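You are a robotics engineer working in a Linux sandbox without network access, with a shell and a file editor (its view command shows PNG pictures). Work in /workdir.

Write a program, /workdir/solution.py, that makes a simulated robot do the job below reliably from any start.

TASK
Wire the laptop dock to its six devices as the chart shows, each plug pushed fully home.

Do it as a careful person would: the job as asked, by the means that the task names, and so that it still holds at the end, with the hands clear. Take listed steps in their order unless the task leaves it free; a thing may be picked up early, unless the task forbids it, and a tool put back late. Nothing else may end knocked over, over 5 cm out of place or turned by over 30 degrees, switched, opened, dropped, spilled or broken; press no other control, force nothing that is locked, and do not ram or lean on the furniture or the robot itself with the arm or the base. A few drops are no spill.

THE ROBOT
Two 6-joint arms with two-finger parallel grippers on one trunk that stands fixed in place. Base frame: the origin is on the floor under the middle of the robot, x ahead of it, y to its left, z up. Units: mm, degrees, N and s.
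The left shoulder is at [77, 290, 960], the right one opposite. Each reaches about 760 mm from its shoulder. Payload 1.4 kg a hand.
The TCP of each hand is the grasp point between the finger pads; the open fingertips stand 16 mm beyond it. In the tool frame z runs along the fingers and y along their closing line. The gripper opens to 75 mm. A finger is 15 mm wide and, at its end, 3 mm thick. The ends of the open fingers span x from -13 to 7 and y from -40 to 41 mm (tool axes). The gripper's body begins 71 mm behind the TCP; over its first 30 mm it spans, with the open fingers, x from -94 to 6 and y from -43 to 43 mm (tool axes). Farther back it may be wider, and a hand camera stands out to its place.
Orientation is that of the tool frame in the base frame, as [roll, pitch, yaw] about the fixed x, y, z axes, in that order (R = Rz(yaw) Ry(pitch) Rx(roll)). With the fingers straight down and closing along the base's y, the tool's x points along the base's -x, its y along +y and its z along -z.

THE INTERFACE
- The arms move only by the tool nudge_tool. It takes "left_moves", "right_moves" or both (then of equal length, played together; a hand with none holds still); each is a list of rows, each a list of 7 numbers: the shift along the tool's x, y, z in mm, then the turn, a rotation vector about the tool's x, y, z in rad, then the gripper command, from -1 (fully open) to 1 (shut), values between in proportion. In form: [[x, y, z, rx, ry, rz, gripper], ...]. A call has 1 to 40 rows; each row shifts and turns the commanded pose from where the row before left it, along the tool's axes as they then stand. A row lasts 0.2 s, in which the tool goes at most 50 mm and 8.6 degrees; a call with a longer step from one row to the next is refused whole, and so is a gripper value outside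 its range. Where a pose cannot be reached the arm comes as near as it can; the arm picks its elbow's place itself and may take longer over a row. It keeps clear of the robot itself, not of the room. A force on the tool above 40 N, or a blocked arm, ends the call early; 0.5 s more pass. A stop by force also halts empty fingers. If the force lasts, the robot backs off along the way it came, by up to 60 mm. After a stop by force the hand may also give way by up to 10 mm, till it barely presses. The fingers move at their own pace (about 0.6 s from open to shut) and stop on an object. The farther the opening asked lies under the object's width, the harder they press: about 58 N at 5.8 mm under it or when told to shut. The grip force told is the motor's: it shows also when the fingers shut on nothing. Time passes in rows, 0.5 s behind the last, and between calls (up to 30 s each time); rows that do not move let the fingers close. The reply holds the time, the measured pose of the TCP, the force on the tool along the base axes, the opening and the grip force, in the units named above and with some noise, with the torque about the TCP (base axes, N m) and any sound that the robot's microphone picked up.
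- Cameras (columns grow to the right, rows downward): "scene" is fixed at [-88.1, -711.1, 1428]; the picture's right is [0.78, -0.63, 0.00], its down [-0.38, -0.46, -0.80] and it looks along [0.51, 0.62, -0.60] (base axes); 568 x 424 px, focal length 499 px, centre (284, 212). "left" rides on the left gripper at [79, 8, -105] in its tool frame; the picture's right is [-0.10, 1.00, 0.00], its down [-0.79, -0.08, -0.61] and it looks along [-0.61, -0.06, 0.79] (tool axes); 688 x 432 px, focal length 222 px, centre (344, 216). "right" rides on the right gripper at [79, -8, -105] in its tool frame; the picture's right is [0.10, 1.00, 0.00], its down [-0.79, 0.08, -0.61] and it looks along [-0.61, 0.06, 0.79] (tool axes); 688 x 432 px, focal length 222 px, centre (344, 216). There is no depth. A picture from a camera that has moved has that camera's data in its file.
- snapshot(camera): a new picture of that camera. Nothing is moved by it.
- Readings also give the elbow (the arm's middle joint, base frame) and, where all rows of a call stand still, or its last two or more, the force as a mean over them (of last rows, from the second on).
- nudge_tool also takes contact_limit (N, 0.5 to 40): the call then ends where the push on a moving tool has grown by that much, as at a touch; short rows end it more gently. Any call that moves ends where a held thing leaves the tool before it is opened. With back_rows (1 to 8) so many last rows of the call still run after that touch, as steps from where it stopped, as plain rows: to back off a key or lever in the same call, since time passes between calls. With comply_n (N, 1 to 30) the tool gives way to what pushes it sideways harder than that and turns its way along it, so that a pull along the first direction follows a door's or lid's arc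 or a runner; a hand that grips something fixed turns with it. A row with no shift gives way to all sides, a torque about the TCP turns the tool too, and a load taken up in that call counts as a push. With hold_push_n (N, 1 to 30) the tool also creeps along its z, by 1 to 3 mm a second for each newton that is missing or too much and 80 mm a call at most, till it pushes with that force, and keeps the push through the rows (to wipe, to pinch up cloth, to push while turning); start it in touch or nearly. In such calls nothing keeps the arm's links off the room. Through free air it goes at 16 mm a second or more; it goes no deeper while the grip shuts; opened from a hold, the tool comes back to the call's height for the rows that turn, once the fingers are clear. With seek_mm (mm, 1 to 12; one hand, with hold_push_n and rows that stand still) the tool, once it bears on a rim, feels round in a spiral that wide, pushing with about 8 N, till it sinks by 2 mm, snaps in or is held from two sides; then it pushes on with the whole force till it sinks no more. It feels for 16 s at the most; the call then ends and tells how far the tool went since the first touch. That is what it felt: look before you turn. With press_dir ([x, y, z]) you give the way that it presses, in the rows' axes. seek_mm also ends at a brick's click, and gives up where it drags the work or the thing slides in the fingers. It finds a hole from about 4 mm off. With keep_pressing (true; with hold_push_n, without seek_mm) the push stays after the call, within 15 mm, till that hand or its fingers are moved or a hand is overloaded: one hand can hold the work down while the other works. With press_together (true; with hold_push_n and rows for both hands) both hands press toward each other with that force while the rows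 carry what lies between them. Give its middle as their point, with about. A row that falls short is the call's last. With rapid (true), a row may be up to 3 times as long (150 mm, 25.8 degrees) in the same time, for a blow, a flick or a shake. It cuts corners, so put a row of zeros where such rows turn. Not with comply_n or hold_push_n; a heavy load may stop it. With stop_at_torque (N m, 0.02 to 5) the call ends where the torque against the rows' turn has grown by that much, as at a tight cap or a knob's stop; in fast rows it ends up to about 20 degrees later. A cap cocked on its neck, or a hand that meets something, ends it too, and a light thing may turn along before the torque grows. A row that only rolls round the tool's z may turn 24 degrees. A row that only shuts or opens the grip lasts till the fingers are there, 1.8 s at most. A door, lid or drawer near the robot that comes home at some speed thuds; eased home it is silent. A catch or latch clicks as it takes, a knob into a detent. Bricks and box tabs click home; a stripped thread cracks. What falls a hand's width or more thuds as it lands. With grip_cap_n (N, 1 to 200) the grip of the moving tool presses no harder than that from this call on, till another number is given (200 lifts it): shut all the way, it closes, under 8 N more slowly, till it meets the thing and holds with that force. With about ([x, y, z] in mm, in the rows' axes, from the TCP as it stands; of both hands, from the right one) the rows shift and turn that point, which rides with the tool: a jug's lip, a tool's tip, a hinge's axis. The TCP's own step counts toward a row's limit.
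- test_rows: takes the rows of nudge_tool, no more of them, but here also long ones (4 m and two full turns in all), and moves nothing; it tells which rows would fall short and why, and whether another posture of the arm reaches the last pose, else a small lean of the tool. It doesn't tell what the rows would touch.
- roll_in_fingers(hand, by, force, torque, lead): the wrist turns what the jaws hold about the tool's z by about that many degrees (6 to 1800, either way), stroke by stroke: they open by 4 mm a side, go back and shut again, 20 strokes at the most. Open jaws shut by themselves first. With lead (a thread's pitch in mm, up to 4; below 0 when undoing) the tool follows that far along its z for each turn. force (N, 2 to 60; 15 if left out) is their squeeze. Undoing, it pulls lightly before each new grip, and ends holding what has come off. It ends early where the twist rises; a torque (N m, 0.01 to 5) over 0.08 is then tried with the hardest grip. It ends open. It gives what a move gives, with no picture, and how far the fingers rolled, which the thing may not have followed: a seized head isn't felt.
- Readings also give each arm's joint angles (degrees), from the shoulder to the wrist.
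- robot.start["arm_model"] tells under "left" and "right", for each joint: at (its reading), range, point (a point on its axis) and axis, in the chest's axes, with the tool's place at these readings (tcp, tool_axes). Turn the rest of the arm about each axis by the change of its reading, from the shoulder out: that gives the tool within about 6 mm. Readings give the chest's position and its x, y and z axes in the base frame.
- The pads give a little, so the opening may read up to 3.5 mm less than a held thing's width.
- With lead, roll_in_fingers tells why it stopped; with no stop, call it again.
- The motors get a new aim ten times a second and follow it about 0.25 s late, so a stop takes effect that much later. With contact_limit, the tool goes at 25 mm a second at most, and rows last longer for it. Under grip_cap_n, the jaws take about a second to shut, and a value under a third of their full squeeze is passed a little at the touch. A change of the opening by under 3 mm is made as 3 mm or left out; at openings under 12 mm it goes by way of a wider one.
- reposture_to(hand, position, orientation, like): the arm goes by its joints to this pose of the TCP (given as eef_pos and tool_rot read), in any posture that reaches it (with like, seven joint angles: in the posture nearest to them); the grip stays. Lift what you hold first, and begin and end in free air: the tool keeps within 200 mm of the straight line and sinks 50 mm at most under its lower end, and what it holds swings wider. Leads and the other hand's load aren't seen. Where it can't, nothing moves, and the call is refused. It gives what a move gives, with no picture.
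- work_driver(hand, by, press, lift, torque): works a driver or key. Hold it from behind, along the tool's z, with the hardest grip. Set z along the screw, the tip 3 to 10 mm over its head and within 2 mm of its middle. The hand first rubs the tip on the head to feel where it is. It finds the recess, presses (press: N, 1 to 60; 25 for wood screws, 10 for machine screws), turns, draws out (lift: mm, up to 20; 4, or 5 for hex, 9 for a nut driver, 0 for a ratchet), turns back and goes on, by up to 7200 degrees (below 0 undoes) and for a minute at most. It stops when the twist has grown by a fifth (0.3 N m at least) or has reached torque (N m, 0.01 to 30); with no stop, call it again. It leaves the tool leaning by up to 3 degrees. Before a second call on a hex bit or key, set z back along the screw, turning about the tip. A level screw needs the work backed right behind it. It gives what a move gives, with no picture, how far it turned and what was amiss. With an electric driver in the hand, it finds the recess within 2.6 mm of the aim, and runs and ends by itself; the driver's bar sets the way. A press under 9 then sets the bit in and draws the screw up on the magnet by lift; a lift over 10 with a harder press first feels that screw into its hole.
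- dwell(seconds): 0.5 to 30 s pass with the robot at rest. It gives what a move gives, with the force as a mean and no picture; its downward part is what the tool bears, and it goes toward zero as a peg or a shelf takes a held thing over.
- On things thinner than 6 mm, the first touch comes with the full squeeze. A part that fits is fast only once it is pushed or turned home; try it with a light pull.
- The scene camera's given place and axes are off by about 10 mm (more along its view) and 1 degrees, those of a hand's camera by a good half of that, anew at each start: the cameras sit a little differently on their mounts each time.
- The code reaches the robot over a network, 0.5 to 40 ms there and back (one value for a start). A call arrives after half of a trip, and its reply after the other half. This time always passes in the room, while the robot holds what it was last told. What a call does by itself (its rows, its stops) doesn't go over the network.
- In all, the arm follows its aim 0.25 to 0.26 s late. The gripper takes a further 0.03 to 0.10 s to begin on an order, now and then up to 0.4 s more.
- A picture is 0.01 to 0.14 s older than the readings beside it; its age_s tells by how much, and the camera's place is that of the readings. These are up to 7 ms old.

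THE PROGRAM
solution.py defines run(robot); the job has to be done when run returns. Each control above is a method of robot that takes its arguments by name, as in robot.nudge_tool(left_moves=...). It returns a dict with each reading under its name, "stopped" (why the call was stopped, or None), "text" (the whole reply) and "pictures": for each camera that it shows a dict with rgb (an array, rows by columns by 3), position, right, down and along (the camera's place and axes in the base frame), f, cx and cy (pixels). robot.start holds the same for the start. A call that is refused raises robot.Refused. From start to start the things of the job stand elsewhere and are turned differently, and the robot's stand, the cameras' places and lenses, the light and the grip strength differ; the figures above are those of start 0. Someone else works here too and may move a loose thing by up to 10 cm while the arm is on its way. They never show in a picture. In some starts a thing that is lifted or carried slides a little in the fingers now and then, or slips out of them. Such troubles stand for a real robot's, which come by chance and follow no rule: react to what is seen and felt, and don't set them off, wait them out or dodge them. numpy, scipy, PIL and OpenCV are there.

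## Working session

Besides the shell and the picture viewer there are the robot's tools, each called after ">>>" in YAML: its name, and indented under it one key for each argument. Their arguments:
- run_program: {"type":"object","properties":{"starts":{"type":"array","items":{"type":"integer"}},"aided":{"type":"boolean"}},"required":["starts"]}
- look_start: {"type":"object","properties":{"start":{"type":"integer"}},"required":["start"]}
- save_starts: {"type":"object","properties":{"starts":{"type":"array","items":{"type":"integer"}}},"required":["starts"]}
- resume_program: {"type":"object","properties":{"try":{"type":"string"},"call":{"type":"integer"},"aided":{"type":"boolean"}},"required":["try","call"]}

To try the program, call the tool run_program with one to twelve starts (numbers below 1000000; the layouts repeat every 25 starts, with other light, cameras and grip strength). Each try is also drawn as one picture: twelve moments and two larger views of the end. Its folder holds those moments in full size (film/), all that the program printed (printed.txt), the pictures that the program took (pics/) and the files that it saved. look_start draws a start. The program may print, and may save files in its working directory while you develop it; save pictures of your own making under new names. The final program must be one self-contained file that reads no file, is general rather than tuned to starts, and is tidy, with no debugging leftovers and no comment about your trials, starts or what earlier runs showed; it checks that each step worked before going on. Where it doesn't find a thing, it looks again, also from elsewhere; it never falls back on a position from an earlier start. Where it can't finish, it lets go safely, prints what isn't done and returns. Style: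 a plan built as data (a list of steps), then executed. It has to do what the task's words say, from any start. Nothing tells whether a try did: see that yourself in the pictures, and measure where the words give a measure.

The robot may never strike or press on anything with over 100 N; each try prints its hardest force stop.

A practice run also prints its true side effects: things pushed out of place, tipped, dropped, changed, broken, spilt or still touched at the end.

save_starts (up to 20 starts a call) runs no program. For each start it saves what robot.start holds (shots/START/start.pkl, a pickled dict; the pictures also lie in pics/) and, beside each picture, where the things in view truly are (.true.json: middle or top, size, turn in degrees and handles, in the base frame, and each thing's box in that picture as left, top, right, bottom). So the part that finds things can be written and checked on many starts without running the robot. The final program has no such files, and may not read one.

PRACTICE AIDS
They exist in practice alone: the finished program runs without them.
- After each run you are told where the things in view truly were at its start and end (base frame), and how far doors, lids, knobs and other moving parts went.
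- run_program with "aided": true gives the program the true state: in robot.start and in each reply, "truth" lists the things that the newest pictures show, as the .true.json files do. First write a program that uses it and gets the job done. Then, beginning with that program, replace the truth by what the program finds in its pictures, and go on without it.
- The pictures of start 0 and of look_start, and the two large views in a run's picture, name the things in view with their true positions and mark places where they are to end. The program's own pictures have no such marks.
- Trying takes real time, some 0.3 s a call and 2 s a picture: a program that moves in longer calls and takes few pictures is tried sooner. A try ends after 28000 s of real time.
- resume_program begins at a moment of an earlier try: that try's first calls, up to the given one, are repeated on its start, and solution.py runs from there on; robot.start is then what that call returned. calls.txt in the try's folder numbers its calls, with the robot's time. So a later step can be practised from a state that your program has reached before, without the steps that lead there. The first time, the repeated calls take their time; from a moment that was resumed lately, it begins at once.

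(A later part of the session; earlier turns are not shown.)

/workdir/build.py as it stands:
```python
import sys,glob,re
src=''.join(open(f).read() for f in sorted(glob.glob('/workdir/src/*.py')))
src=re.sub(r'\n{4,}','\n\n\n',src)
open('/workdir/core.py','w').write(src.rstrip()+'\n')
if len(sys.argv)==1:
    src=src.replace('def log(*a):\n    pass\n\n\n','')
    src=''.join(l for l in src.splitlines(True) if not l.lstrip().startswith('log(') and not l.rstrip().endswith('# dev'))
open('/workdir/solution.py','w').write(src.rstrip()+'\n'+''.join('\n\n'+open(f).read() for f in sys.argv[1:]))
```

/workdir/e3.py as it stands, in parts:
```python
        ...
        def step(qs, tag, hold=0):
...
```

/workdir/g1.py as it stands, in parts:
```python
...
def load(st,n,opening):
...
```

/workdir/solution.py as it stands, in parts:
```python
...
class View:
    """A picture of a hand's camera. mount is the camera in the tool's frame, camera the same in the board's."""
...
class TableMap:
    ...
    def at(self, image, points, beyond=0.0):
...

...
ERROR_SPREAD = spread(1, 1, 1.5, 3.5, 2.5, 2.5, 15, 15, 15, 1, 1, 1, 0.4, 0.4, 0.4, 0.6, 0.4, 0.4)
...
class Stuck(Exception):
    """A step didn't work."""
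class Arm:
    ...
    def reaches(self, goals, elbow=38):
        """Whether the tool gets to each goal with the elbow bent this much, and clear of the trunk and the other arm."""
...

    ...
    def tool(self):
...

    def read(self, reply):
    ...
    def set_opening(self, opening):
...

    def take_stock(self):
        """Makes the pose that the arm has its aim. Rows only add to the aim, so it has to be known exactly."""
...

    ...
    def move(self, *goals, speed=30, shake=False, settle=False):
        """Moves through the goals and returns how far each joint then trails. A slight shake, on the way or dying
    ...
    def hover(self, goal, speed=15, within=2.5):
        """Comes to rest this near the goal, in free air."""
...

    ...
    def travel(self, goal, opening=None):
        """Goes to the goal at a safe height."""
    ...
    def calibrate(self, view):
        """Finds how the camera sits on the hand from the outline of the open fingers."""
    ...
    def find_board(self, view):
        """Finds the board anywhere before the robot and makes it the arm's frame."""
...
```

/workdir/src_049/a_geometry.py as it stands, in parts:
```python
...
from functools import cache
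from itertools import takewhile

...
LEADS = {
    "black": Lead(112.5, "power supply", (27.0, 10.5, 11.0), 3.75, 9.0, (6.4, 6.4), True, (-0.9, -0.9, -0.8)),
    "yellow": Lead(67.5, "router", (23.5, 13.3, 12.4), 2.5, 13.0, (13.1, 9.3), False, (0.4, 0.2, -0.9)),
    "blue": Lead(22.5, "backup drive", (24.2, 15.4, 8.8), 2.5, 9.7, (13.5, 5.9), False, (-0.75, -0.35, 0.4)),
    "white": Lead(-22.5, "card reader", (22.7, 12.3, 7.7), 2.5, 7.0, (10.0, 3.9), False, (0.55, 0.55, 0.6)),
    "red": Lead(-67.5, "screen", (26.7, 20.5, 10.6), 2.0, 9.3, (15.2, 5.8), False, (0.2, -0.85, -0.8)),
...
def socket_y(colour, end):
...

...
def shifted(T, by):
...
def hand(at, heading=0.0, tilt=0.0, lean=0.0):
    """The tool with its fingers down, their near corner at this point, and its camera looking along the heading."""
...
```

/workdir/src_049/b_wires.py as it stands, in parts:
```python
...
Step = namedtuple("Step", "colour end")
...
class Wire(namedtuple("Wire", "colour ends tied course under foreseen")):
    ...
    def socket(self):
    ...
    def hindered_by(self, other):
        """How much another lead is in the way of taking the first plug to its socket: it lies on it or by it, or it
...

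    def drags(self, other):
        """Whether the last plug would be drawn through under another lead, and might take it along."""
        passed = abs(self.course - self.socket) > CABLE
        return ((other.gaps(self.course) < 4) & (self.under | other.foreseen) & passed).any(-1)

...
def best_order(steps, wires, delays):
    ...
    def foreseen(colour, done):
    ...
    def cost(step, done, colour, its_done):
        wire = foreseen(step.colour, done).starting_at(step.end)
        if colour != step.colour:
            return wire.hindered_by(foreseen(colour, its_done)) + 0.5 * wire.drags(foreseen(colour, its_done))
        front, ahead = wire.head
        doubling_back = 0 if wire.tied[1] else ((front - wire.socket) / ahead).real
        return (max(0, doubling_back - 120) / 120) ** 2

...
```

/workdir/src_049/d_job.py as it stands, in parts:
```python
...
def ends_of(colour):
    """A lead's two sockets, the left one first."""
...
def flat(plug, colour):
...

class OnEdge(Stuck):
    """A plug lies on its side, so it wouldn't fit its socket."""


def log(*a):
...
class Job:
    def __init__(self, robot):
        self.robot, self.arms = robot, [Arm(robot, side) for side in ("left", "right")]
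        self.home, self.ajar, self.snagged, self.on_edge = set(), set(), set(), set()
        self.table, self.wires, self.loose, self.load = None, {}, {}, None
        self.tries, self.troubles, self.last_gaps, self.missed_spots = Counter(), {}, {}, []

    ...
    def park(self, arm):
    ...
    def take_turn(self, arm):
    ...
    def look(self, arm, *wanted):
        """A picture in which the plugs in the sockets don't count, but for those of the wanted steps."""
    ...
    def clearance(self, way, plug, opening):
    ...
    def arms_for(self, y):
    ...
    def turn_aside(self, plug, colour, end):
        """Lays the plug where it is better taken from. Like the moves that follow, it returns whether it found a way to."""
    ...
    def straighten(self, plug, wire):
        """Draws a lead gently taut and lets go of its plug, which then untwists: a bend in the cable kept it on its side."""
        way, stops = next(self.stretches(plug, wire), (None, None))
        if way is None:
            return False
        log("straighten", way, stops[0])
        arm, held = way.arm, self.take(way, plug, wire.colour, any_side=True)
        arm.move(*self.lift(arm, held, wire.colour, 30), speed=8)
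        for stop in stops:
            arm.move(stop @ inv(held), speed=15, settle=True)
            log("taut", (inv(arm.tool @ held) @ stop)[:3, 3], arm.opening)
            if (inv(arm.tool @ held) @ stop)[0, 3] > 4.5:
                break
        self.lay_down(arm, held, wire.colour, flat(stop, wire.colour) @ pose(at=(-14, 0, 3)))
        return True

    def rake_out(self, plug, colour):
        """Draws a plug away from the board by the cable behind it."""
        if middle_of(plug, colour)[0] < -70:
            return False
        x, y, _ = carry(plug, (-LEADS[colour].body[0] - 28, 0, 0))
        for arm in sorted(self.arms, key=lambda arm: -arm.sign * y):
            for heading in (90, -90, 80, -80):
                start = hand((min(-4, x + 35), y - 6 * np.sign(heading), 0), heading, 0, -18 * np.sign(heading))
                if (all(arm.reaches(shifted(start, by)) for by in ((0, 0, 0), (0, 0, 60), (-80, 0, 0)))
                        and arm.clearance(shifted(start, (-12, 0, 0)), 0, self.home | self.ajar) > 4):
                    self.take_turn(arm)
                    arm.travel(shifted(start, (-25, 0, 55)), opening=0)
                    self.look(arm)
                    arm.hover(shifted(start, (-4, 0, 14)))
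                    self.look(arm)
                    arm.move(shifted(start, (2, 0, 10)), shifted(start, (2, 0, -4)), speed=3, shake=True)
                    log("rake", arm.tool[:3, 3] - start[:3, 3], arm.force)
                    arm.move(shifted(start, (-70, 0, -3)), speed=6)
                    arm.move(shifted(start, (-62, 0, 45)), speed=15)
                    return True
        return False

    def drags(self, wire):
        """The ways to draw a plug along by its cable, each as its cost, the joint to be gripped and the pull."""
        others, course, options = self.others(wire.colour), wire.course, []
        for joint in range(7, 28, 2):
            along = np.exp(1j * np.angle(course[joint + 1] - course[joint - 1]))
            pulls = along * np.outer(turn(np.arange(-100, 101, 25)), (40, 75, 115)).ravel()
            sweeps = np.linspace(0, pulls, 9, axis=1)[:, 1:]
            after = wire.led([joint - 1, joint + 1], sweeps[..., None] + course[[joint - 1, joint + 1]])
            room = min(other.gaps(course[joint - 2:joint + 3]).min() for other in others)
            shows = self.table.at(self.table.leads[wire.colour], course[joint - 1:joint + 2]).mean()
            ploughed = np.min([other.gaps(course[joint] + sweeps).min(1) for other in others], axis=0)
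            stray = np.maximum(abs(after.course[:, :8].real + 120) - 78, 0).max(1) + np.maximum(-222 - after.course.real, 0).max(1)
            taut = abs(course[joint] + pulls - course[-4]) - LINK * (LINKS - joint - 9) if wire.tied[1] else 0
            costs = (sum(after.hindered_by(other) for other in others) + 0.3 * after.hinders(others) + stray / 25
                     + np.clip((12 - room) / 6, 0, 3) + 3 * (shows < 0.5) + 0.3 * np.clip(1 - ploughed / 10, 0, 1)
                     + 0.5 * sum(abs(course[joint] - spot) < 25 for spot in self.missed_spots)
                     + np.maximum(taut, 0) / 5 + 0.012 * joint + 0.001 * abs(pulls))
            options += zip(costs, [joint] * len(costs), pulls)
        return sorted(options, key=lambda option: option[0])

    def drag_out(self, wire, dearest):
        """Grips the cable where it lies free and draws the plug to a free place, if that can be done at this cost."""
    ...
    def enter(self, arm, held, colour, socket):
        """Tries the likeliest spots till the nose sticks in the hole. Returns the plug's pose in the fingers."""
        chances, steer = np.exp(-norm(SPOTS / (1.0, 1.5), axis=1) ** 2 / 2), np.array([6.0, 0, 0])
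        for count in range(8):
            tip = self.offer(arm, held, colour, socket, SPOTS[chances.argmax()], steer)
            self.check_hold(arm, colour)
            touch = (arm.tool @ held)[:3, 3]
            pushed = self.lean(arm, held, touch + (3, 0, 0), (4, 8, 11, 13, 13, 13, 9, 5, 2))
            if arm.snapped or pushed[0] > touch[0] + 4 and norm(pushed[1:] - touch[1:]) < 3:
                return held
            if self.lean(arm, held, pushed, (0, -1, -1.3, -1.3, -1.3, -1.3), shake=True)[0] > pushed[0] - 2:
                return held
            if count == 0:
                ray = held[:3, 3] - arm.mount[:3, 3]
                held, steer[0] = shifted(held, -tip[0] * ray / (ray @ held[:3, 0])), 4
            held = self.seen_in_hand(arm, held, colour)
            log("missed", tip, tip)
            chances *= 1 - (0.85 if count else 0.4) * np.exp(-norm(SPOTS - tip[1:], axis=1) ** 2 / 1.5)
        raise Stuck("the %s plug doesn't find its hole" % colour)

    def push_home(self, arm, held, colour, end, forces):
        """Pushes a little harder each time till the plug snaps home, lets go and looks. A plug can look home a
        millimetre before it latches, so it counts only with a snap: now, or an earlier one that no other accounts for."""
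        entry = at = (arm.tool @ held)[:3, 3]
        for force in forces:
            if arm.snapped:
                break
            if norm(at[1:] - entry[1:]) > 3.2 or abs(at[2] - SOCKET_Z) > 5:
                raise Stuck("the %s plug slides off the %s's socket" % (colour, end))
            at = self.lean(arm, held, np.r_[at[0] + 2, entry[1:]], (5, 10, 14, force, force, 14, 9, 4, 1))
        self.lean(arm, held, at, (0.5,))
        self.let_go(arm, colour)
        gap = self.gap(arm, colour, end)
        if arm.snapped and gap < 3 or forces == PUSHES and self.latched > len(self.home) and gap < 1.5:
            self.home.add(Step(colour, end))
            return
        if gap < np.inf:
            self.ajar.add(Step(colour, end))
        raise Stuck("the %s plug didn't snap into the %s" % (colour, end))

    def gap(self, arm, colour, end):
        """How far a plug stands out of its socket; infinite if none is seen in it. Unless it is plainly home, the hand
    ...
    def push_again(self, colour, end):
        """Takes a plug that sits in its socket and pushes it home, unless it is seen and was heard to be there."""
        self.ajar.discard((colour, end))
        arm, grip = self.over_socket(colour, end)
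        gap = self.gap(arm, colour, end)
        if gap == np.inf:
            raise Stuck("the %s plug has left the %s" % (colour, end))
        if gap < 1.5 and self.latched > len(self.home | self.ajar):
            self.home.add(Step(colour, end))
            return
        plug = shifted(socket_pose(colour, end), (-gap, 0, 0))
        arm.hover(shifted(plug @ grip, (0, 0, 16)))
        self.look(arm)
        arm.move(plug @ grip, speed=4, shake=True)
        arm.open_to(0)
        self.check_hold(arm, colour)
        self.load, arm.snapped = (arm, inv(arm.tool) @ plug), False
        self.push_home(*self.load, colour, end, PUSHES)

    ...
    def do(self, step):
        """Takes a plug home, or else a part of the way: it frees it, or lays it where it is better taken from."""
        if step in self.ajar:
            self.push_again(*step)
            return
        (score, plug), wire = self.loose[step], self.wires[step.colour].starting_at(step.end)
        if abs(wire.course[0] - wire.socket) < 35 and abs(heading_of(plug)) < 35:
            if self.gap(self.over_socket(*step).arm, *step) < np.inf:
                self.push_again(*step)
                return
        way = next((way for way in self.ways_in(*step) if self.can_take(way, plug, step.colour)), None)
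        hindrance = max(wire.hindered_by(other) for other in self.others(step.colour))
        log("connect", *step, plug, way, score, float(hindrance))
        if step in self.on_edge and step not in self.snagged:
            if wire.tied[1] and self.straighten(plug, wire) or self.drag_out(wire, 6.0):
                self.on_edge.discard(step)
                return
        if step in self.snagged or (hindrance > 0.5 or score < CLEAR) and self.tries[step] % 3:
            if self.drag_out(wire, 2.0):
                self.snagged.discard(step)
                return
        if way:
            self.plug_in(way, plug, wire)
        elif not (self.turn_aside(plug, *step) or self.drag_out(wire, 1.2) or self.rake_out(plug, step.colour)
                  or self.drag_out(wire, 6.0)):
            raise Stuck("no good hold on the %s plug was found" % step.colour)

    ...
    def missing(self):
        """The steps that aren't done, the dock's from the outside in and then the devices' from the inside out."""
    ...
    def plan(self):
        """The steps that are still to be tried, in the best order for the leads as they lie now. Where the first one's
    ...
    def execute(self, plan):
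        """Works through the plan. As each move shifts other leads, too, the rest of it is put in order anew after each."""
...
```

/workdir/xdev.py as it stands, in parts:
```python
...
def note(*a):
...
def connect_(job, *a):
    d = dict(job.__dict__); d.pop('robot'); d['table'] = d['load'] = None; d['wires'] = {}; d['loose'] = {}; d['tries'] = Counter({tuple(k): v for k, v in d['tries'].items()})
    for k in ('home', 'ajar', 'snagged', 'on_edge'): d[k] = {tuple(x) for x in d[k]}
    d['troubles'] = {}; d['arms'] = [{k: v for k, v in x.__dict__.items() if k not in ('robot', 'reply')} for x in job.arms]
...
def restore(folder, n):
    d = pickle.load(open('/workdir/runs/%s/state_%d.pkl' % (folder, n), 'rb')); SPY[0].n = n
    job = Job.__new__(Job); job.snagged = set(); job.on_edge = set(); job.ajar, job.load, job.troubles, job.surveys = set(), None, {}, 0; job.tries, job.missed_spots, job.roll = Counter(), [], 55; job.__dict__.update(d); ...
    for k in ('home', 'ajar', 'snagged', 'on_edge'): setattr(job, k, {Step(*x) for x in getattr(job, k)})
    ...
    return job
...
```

```bash
cd /workdir; python3 - <<'E'
import re
p='src/d_job.py';s=open(p).read()
def rep(a,b,n=1):
    global s
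    assert s.count(a)==n,(a,s.count(a)); s=s.replace(a,b)
rep('''class OnEdge(Stuck):
    """A plug lies on its side, so it wouldn't fit its socket."""''','''class Misfit(Stuck):
    """A plug doesn't fit its socket as it is held. A twist in its cable may keep it on its side or its tail up."""''')
s=s.replace('self.on_edge','self.twisted').replace('OnEdge','Misfit')
rep('''        """Draws a lead gently taut and lets go of its plug, which then untwists: a bend in the cable kept it on its side."""''',
    '''        """Draws a lead gently taut and lets go of its plug, which then untwists and lies flat."""''')
rep('''raise Stuck("the %s plug doesn't find its hole" % colour)''','''raise Misfit("the %s plug doesn't find its hole" % colour)''')
rep('''raise Stuck("the %s plug slides off the %s's socket" % (colour, end))''','''raise Misfit("the %s plug slides off the %s's socket" % (colour, end))''')
rep('''        if gap < np.inf:
            self.ajar.add(Step(colour, end))
        raise Stuck("the %s plug didn't snap into the %s" % (colour, end))''','''        if gap == np.inf:
            raise Misfit("the %s plug didn't go into the %s" % (colour, end))
        self.ajar.add(Step(colour, end))
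        raise Stuck("the %s plug didn't snap into the %s" % (colour, end))''')
a=s.index('    def rake_out(');b=s.index('    def drags(self, wire)')
s=s[:a]+'''    def missed_near(self, spot):
        """How often the fingers have gone for a cable about here to no effect."""
        return sum(abs(spot - missed) < 20 for missed in self.missed_spots)

    def rake_out(self, wire):
        """Draws a plug away from the board by a fingertip behind its cable, best where that leaves a gap."""
        if wire.course[1].real < -70:
            return False
        for spot in sorted(wire.course[[7, 6, 8, 5, 9, 10, 11, 12, 13]], key=lambda at: (at.real > -9) + self.missed_near(at)):
            for arm, heading in product(self.arms_for(spot.imag), (90, -90, 80, -80)):
                start = hand((min(-4, spot.real + 35), spot.imag - 6 * np.sign(heading), 0), heading, 0, -18 * np.sign(heading))
                if (all(arm.reaches(shifted(start, by)) for by in ((0, 0, 0), (0, 0, 60), (-80, 0, 0)))
                        and arm.clearance(shifted(start, (-12, 0, 0)), 0, self.home | self.ajar) > 4):
                    self.missed_spots.append(spot)
                    self.rake(arm, start)
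                    return True
        return False

    def rake(self, arm, start):
        self.take_turn(arm)
        arm.travel(shifted(start, (-25, 0, 55)), opening=0)
        self.look(arm)
        arm.hover(shifted(start, (-4, 0, 14)))
        self.look(arm)
        arm.move(shifted(start, (2, 0, 10)), shifted(start, (2, 0, -4)), speed=3, shake=True)
        log("rake", start[:3, 3], arm.tool[:3, 3] - start[:3, 3], arm.force)
        arm.move(shifted(start, (-70, 0, -3)), speed=6)
        arm.move(shifted(start, (-62, 0, 45)), speed=15)

'''+s[b:]
rep('''                     + 0.5 * sum(abs(course[joint] - spot) < 25 for spot in self.missed_spots)
                     + np.maximum(taut, 0) / 5 + 0.012 * joint + 0.001 * abs(pulls))''','''                     + 0.5 * self.missed_near(course[joint]) + np.maximum(taut, 0) / 5 + 0.012 * joint + 0.001 * abs(pulls))''')
rep("for joint in range(7, 28, 2):","for joint in range(7, 36, 2):")
rep('''        if step in self.twisted and step not in self.snagged:
            if wire.tied[1] and self.straighten(plug, wire) or self.drag_out(wire, 6.0):
                self.twisted.discard(step)
                return
''','''        if step in self.twisted and step not in self.snagged:
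            if wire.tied[1] and self.straighten(plug, wire) or self.drag_out(wire, 6.0):
                if way or wire.course[1].real < -45:  # else it was only got away from the board
                    self.twisted.discard(step)
                return
''')
rep('''        elif not (self.turn_aside(plug, *step) or self.drag_out(wire, 1.2) or self.rake_out(plug, step.colour)
                  or self.drag_out(wire, 6.0)):''','''        elif not (self.turn_aside(plug, *step) or self.drag_out(wire, 1.2 if self.tries[step] % 3 else 6.0)
                  or self.rake_out(wire) or self.drag_out(wire, 9.0)):''')
open(p,'w').write(s)
p='src/a_geometry.py';s=open(p).read()
rep("from itertools import takewhile","from itertools import product, takewhile")
open(p,'w').write(s)
p='src/b_wires.py';s=open(p).read()
rep('''    def drags(self, other):''','''    def walled_in_by(self, other):
        """How much another lead's seated plugs keep the hand from the first plug, if that lies near the board.
        One that lies against the board is got by its cable, so that has to be free as well."""
        x = self.course[2].real
        needed = self.course[:12 if x > -25 else 5].imag
        return np.clip((x + 72) / 12, 0, 1) * sum(np.clip((50 - abs(needed - socket_y(other.colour, end)).min()) / 20, 0, 1)
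                                                  for end, tied in zip(other.ends, other.tied) if tied)

    def drags(self, other):''')
rep('''            return wire.hindered_by(foreseen(colour, its_done)) + 0.5 * wire.drags(foreseen(colour, its_done))''',
'''            other = foreseen(colour, its_done)
            return wire.hindered_by(other) + 0.5 * wire.drags(other) + 1.5 * wire.walled_in_by(other)''')
open(p,'w').write(s)
p='xdev.py';s=open(p).read();s=s.replace("'on_edge'","'twisted'").replace("job.on_edge","job.twisted");open(p,'w').write(s)
E
python3 build.py; cp final_049.py solution.py; cat w7.py
cat > xres.py <<'E'
class Shim:
    def __init__(s, robot):
        s.r, s.Refused = robot, robot.Refused
        s.start = pickle.load(open('/workdir/shots/%d/start.pkl' % START, 'rb'))
    def __getattr__(s, k): return getattr(s.r, k)
def experiment(robot):
    import json
    robot = Shim(robot); job = Job(robot)
    rep = robot.dwell(seconds=0.5)
    for arm in job.arms: arm.read(rep)
    job.home = {Step(c, e) for c in LEADS for e in ends_of(c)} - set(MISSING)
    for arm in job.arms:
        note('cal', arm.calibrate(View(robot.start['pictures'][arm.side], arm.mount, 75)))
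        arm.take_stock(); arm.set_opening(7)
        arm.move(arm.to_board @ hand((380, 140 * arm.sign, 890), 0, 30), speed=42)
        f = sorted(glob.glob('/workdir/runs/%s_start%d/pics/*%s.png' % (RUN, START, arm.side)))[1]
        v = View(dict(json.load(open(f[:-4] + '.json')), rgb=cv2.imread(f)[..., ::-1]), arm.mount, arm.opening); v.camera = arm.tool @ arm.mount
        note('found', arm.find_board(v))
        arm.doubt += 0.05 * ERROR_SPREAD
        for h in (-45, 45, 0):
            arm.move(hand((-100, 140 * arm.sign, 95), h, 25), speed=42); note('located', job.look(arm).located)
        job.park(arm)
    job.arms[0].latched = len(job.home)
    job.twisted = set(map(lambda s: Step(*s), globals().get('TWISTED', ())))
    job.inspect = lambda: None
    globals()['MOST_TRIES'] = 8
    job.execute(job.plan())
    for arm in job.arms: job.park(arm)
    note('missing', job.missing(), job.latched, job.troubles); print('missing', job.missing(), job.latched)
E
echo "START, RUN, MISSING, TWISTED = 200, '049', [('green','speaker')], [('green','speaker')]" > xp.py
python3 build.py xdev.py xp.py xres.py; python3 z3.py 200 790 812 | cut -c1-80
```

```text
import os;os.environ['OMP_NUM_THREADS']='1';os.environ['OPENBLAS_NUM_THREADS']='1'
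from w1 import *
from s15 import load
import core
def offline(run,st,n0=0):
    n,V,home=next(x for x in surveys(run,st) if x[0]>=n0)
    D=f'{run:03d}_start{st}';S=sorted(int(f.split('_')[-1][:-4]) for f in glob.glob('runs/'+D+'/state_*.pkl'))
    job=load(D,max([s for s in S if s<=n] or [S[0]]));job.wires={};job.tries=Counter();job.chance=np.random.default_rng(0)
    job.map_leads([asview(d) for d in V]);return job
def one(st):
    job=offline(21,st);t=time.time();steps=job.missing();order=best_order(steps,job.wires,{s:0 for s in steps});t=time.time()-t
    W=dict(job.wires);out=[]
    for s in order:
        w=W[s.colour].starting_at(s.end);O=[x for c,x in W.items() if c!=s.colour];h=max(w.hindered_by(o) for o in O);d=sum(w.drags(o) for o in O)
        W[s.colour],stop=w.plugged([x for c,x in job.wires.items() if c!=s.colour])
        out.append('%s>%s%s%s%s'%(s.colour[:3],s.end[:2].upper() if s.end!='dock' else 'd','(%.1f)'%h if h>.15 else '','D' if d else '','@%.0f'%stop[0] if stop[0] in (-110,-135,-160,-185) else ''))
    found={c:(w.course,[p for k,p in job.loose.items() if k.colour==c]) for c,w in job.wires.items()}
    I=draw(job.table,found)
    for c,w in job.wires.items():
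        for z in w.course[w.under]: cv2.circle(I,(int(round(job.table.YS[-1]-z.imag)),int(round(-z.real))),4,COL[c],1)
    return '%d %.1fs: '%(st,t)+' '.join(out),label(I[:,90:1090].copy(),st)
if __name__=='__main__':
    R=Pool(2).map(one,(0,2,4,5,6,7,8,9,11,12,13,14))
    print('\n'.join(r[0] for r in R));cv2.imwrite('v/a.png',cv2.resize(tile([r[1] for r in R],2),None,fx=.7,fy=.7,interpolation=cv2.INTER_AREA))
 n0.8 | 790 850_r(-158,-371,152)
 n1.1 r0.8 n2.3 | 794 854_r(-227,-142,251)
 r0.7 n2.4 | 797 857_r(-228,-395,248)
 r1.1 n2.0 r0.7 n2.9 | 802 862_l(-237,135,243)
 r0.8 n2.3 | 805 865_l(-237,393,236)
 r2.1 n2.0 r0.7 n2.7 | 810 870_r(-154,-235,188)
```

>>> resume_program:
  try: "049_start200"
  call: 805

```text
start 200: the program crashed; ended at 1158 s after 35 calls; force stops 0; side effects: none; picture: runs/051_start200/film.png
truly, at the start (base frame, mm): black lead middle [385.0, 78.0, 743.0]; black plug middle [402.0, 264.0, 745.0], turned -5.0 degrees; black plug middle [367.0, -107.0, 745.0], turned 175.0 degrees; yellow lead middle [457.0, -241.0, 744.0]; yellow plug middle [511.0, -61.0, 746.0], turned -17.0 degrees; yellow plug middle [403.0, -422.0, 746.0], turned 164.0 degrees; blue lead middle [471.0, 129.0, 743.0]; blue plug middle [477.0, 316.0, 744.0], turned -2.0 degrees; blue plug middle [464.0, -58.0, 744.0], turned 178.0 degrees; white lead middle [498.0, -359.0, 743.0]; white plug middle [528.0, -175.0, 744.0], turned -9.0 degrees; white plug middle [469.0, -544.0, 744.0], turned 171.0 degrees; red lead middle [464.0, 212.0, 747.0]; red plug middle [499.0, 394.0, 745.0], turned -9.0 degrees; red plug middle [440.0, 27.0, 745.0], turned 171.0 degrees; green lead middle [436.0, -305.0, 743.0]
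truly, at the end (base frame, mm): black lead middle [466.0, 157.0, 761.0]; black plug middle [546.0, 275.0, 771.0], turned -90.0 degrees; black plug middle [546.0, 32.0, 771.0], turned -90.0 degrees; yellow lead middle [466.0, 91.0, 754.0]; yellow plug middle [549.0, 192.0, 771.0], turned -91.0 degrees; yellow plug middle [549.0, -13.0, 771.0], turned -90.0 degrees; blue lead middle [453.0, 35.0, 757.0]; blue plug middle [547.0, 105.0, 771.0], turned -90.0 degrees; blue plug middle [547.0, -58.0, 771.0], turned -90.0 degrees; white lead middle [452.0, -176.0, 755.0]; white plug middle [547.0, -103.0, 771.0], turned -90.0 degrees; white plug middle [546.0, -265.0, 771.0], turned -91.0 degrees; red lead middle [524.0, -215.0, 769.0]; red plug middle [544.0, -149.0, 770.0], turned -87.0 degrees; red plug middle [545.0, -350.0, 771.0], turned -93.0 degrees; green lead middle [454.0, -302.0, 754.0]
Traceback (most recent call last):
  File "solution.py", line 1757, in run
    try: (globals().get('experiment') or _run)(SPY[0])
         ~~~~~~~~~~~~~~~~~~~~~~~~~~~~~~~~~~~~~^^^^^^^^
  File "solution.py", line 1792, in experiment
    job.execute(job.plan())
    ~~~~~~~~~~~^^^^^^^^^^^^
  File "solution.py", line 1663, in execute
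    self.do(step)
    ~~~~~~~^^^^^^
  File "solution.py", line 1743, in connect_
    pickle.dump(d, open('state_%d.pkl' % SPY[0].n, 'wb')); note('=== STEP', *a[0])
    ~~~~~~~~~~~^^^^^^^^^^^^^^^^^^^^^^^^^^^^^^^^^^^^^^^^^^
AttributeError: Can't get local object 'experiment.<locals>.<lambda>'
```

```bash
cd /workdir; sed -i 's/    job.inspect = lambda: None/    Job.inspect = lambda job: None/' xres.py; python3 build.py xdev.py xp.py xres.py; ls runs | tail -4; ls runs/049_start200; grep -rIl "09:20" --include=*.txt . 2>/dev/null | head
```

```text
049_start220
049_start222
049_start223
051_start200
calls.txt
film
film.png
pics
printed.txt
solution.py
```

>>> resume_program:
  try: "049_start200"
  call: 805

```text
start 200: the program ran to its end; ended at 1449 s after 252 calls; force stops 1, the hardest at 40 N; side effects: none; picture: runs/052_start200/film.png
truly, at the start (base frame, mm): black lead middle [385.0, 78.0, 743.0]; black plug middle [402.0, 264.0, 745.0], turned -5.0 degrees; black plug middle [367.0, -107.0, 745.0], turned 175.0 degrees; yellow lead middle [457.0, -241.0, 744.0]; yellow plug middle [511.0, -61.0, 746.0], turned -17.0 degrees; yellow plug middle [403.0, -422.0, 746.0], turned 164.0 degrees; blue lead middle [471.0, 129.0, 743.0]; blue plug middle [477.0, 316.0, 744.0], turned -2.0 degrees; blue plug middle [464.0, -58.0, 744.0], turned 178.0 degrees; white lead middle [498.0, -359.0, 743.0]; white plug middle [528.0, -175.0, 744.0], turned -9.0 degrees; white plug middle [469.0, -544.0, 744.0], turned 171.0 degrees; red lead middle [464.0, 212.0, 747.0]; red plug middle [499.0, 394.0, 745.0], turned -9.0 degrees; red plug middle [440.0, 27.0, 745.0], turned 171.0 degrees; green lead middle [436.0, -305.0, 743.0]
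truly, at the end (base frame, mm): black lead middle [466.0, 157.0, 761.0]; black plug middle [546.0, 275.0, 771.0], turned -90.0 degrees; black plug middle [546.0, 32.0, 771.0], turned -90.0 degrees; yellow lead middle [466.0, 91.0, 754.0]; yellow plug middle [549.0, 192.0, 771.0], turned -91.0 degrees; yellow plug middle [549.0, -13.0, 771.0], turned -90.0 degrees; blue lead middle [453.0, 35.0, 757.0]; blue plug middle [547.0, 105.0, 771.0], turned -90.0 degrees; blue plug middle [547.0, -58.0, 771.0], turned -90.0 degrees; white lead middle [453.0, -177.0, 754.0]; white plug middle [547.0, -103.0, 771.0], turned -90.0 degrees; white plug middle [546.0, -265.0, 771.0], turned -90.0 degrees; red lead middle [524.0, -215.0, 769.0]; red plug middle [544.0, -149.0, 770.0], turned -87.0 degrees; red plug middle [545.0, -350.0, 771.0], turned -93.0 degrees; green lead middle [466.0, -318.0, 756.0]
missing [] 12
```

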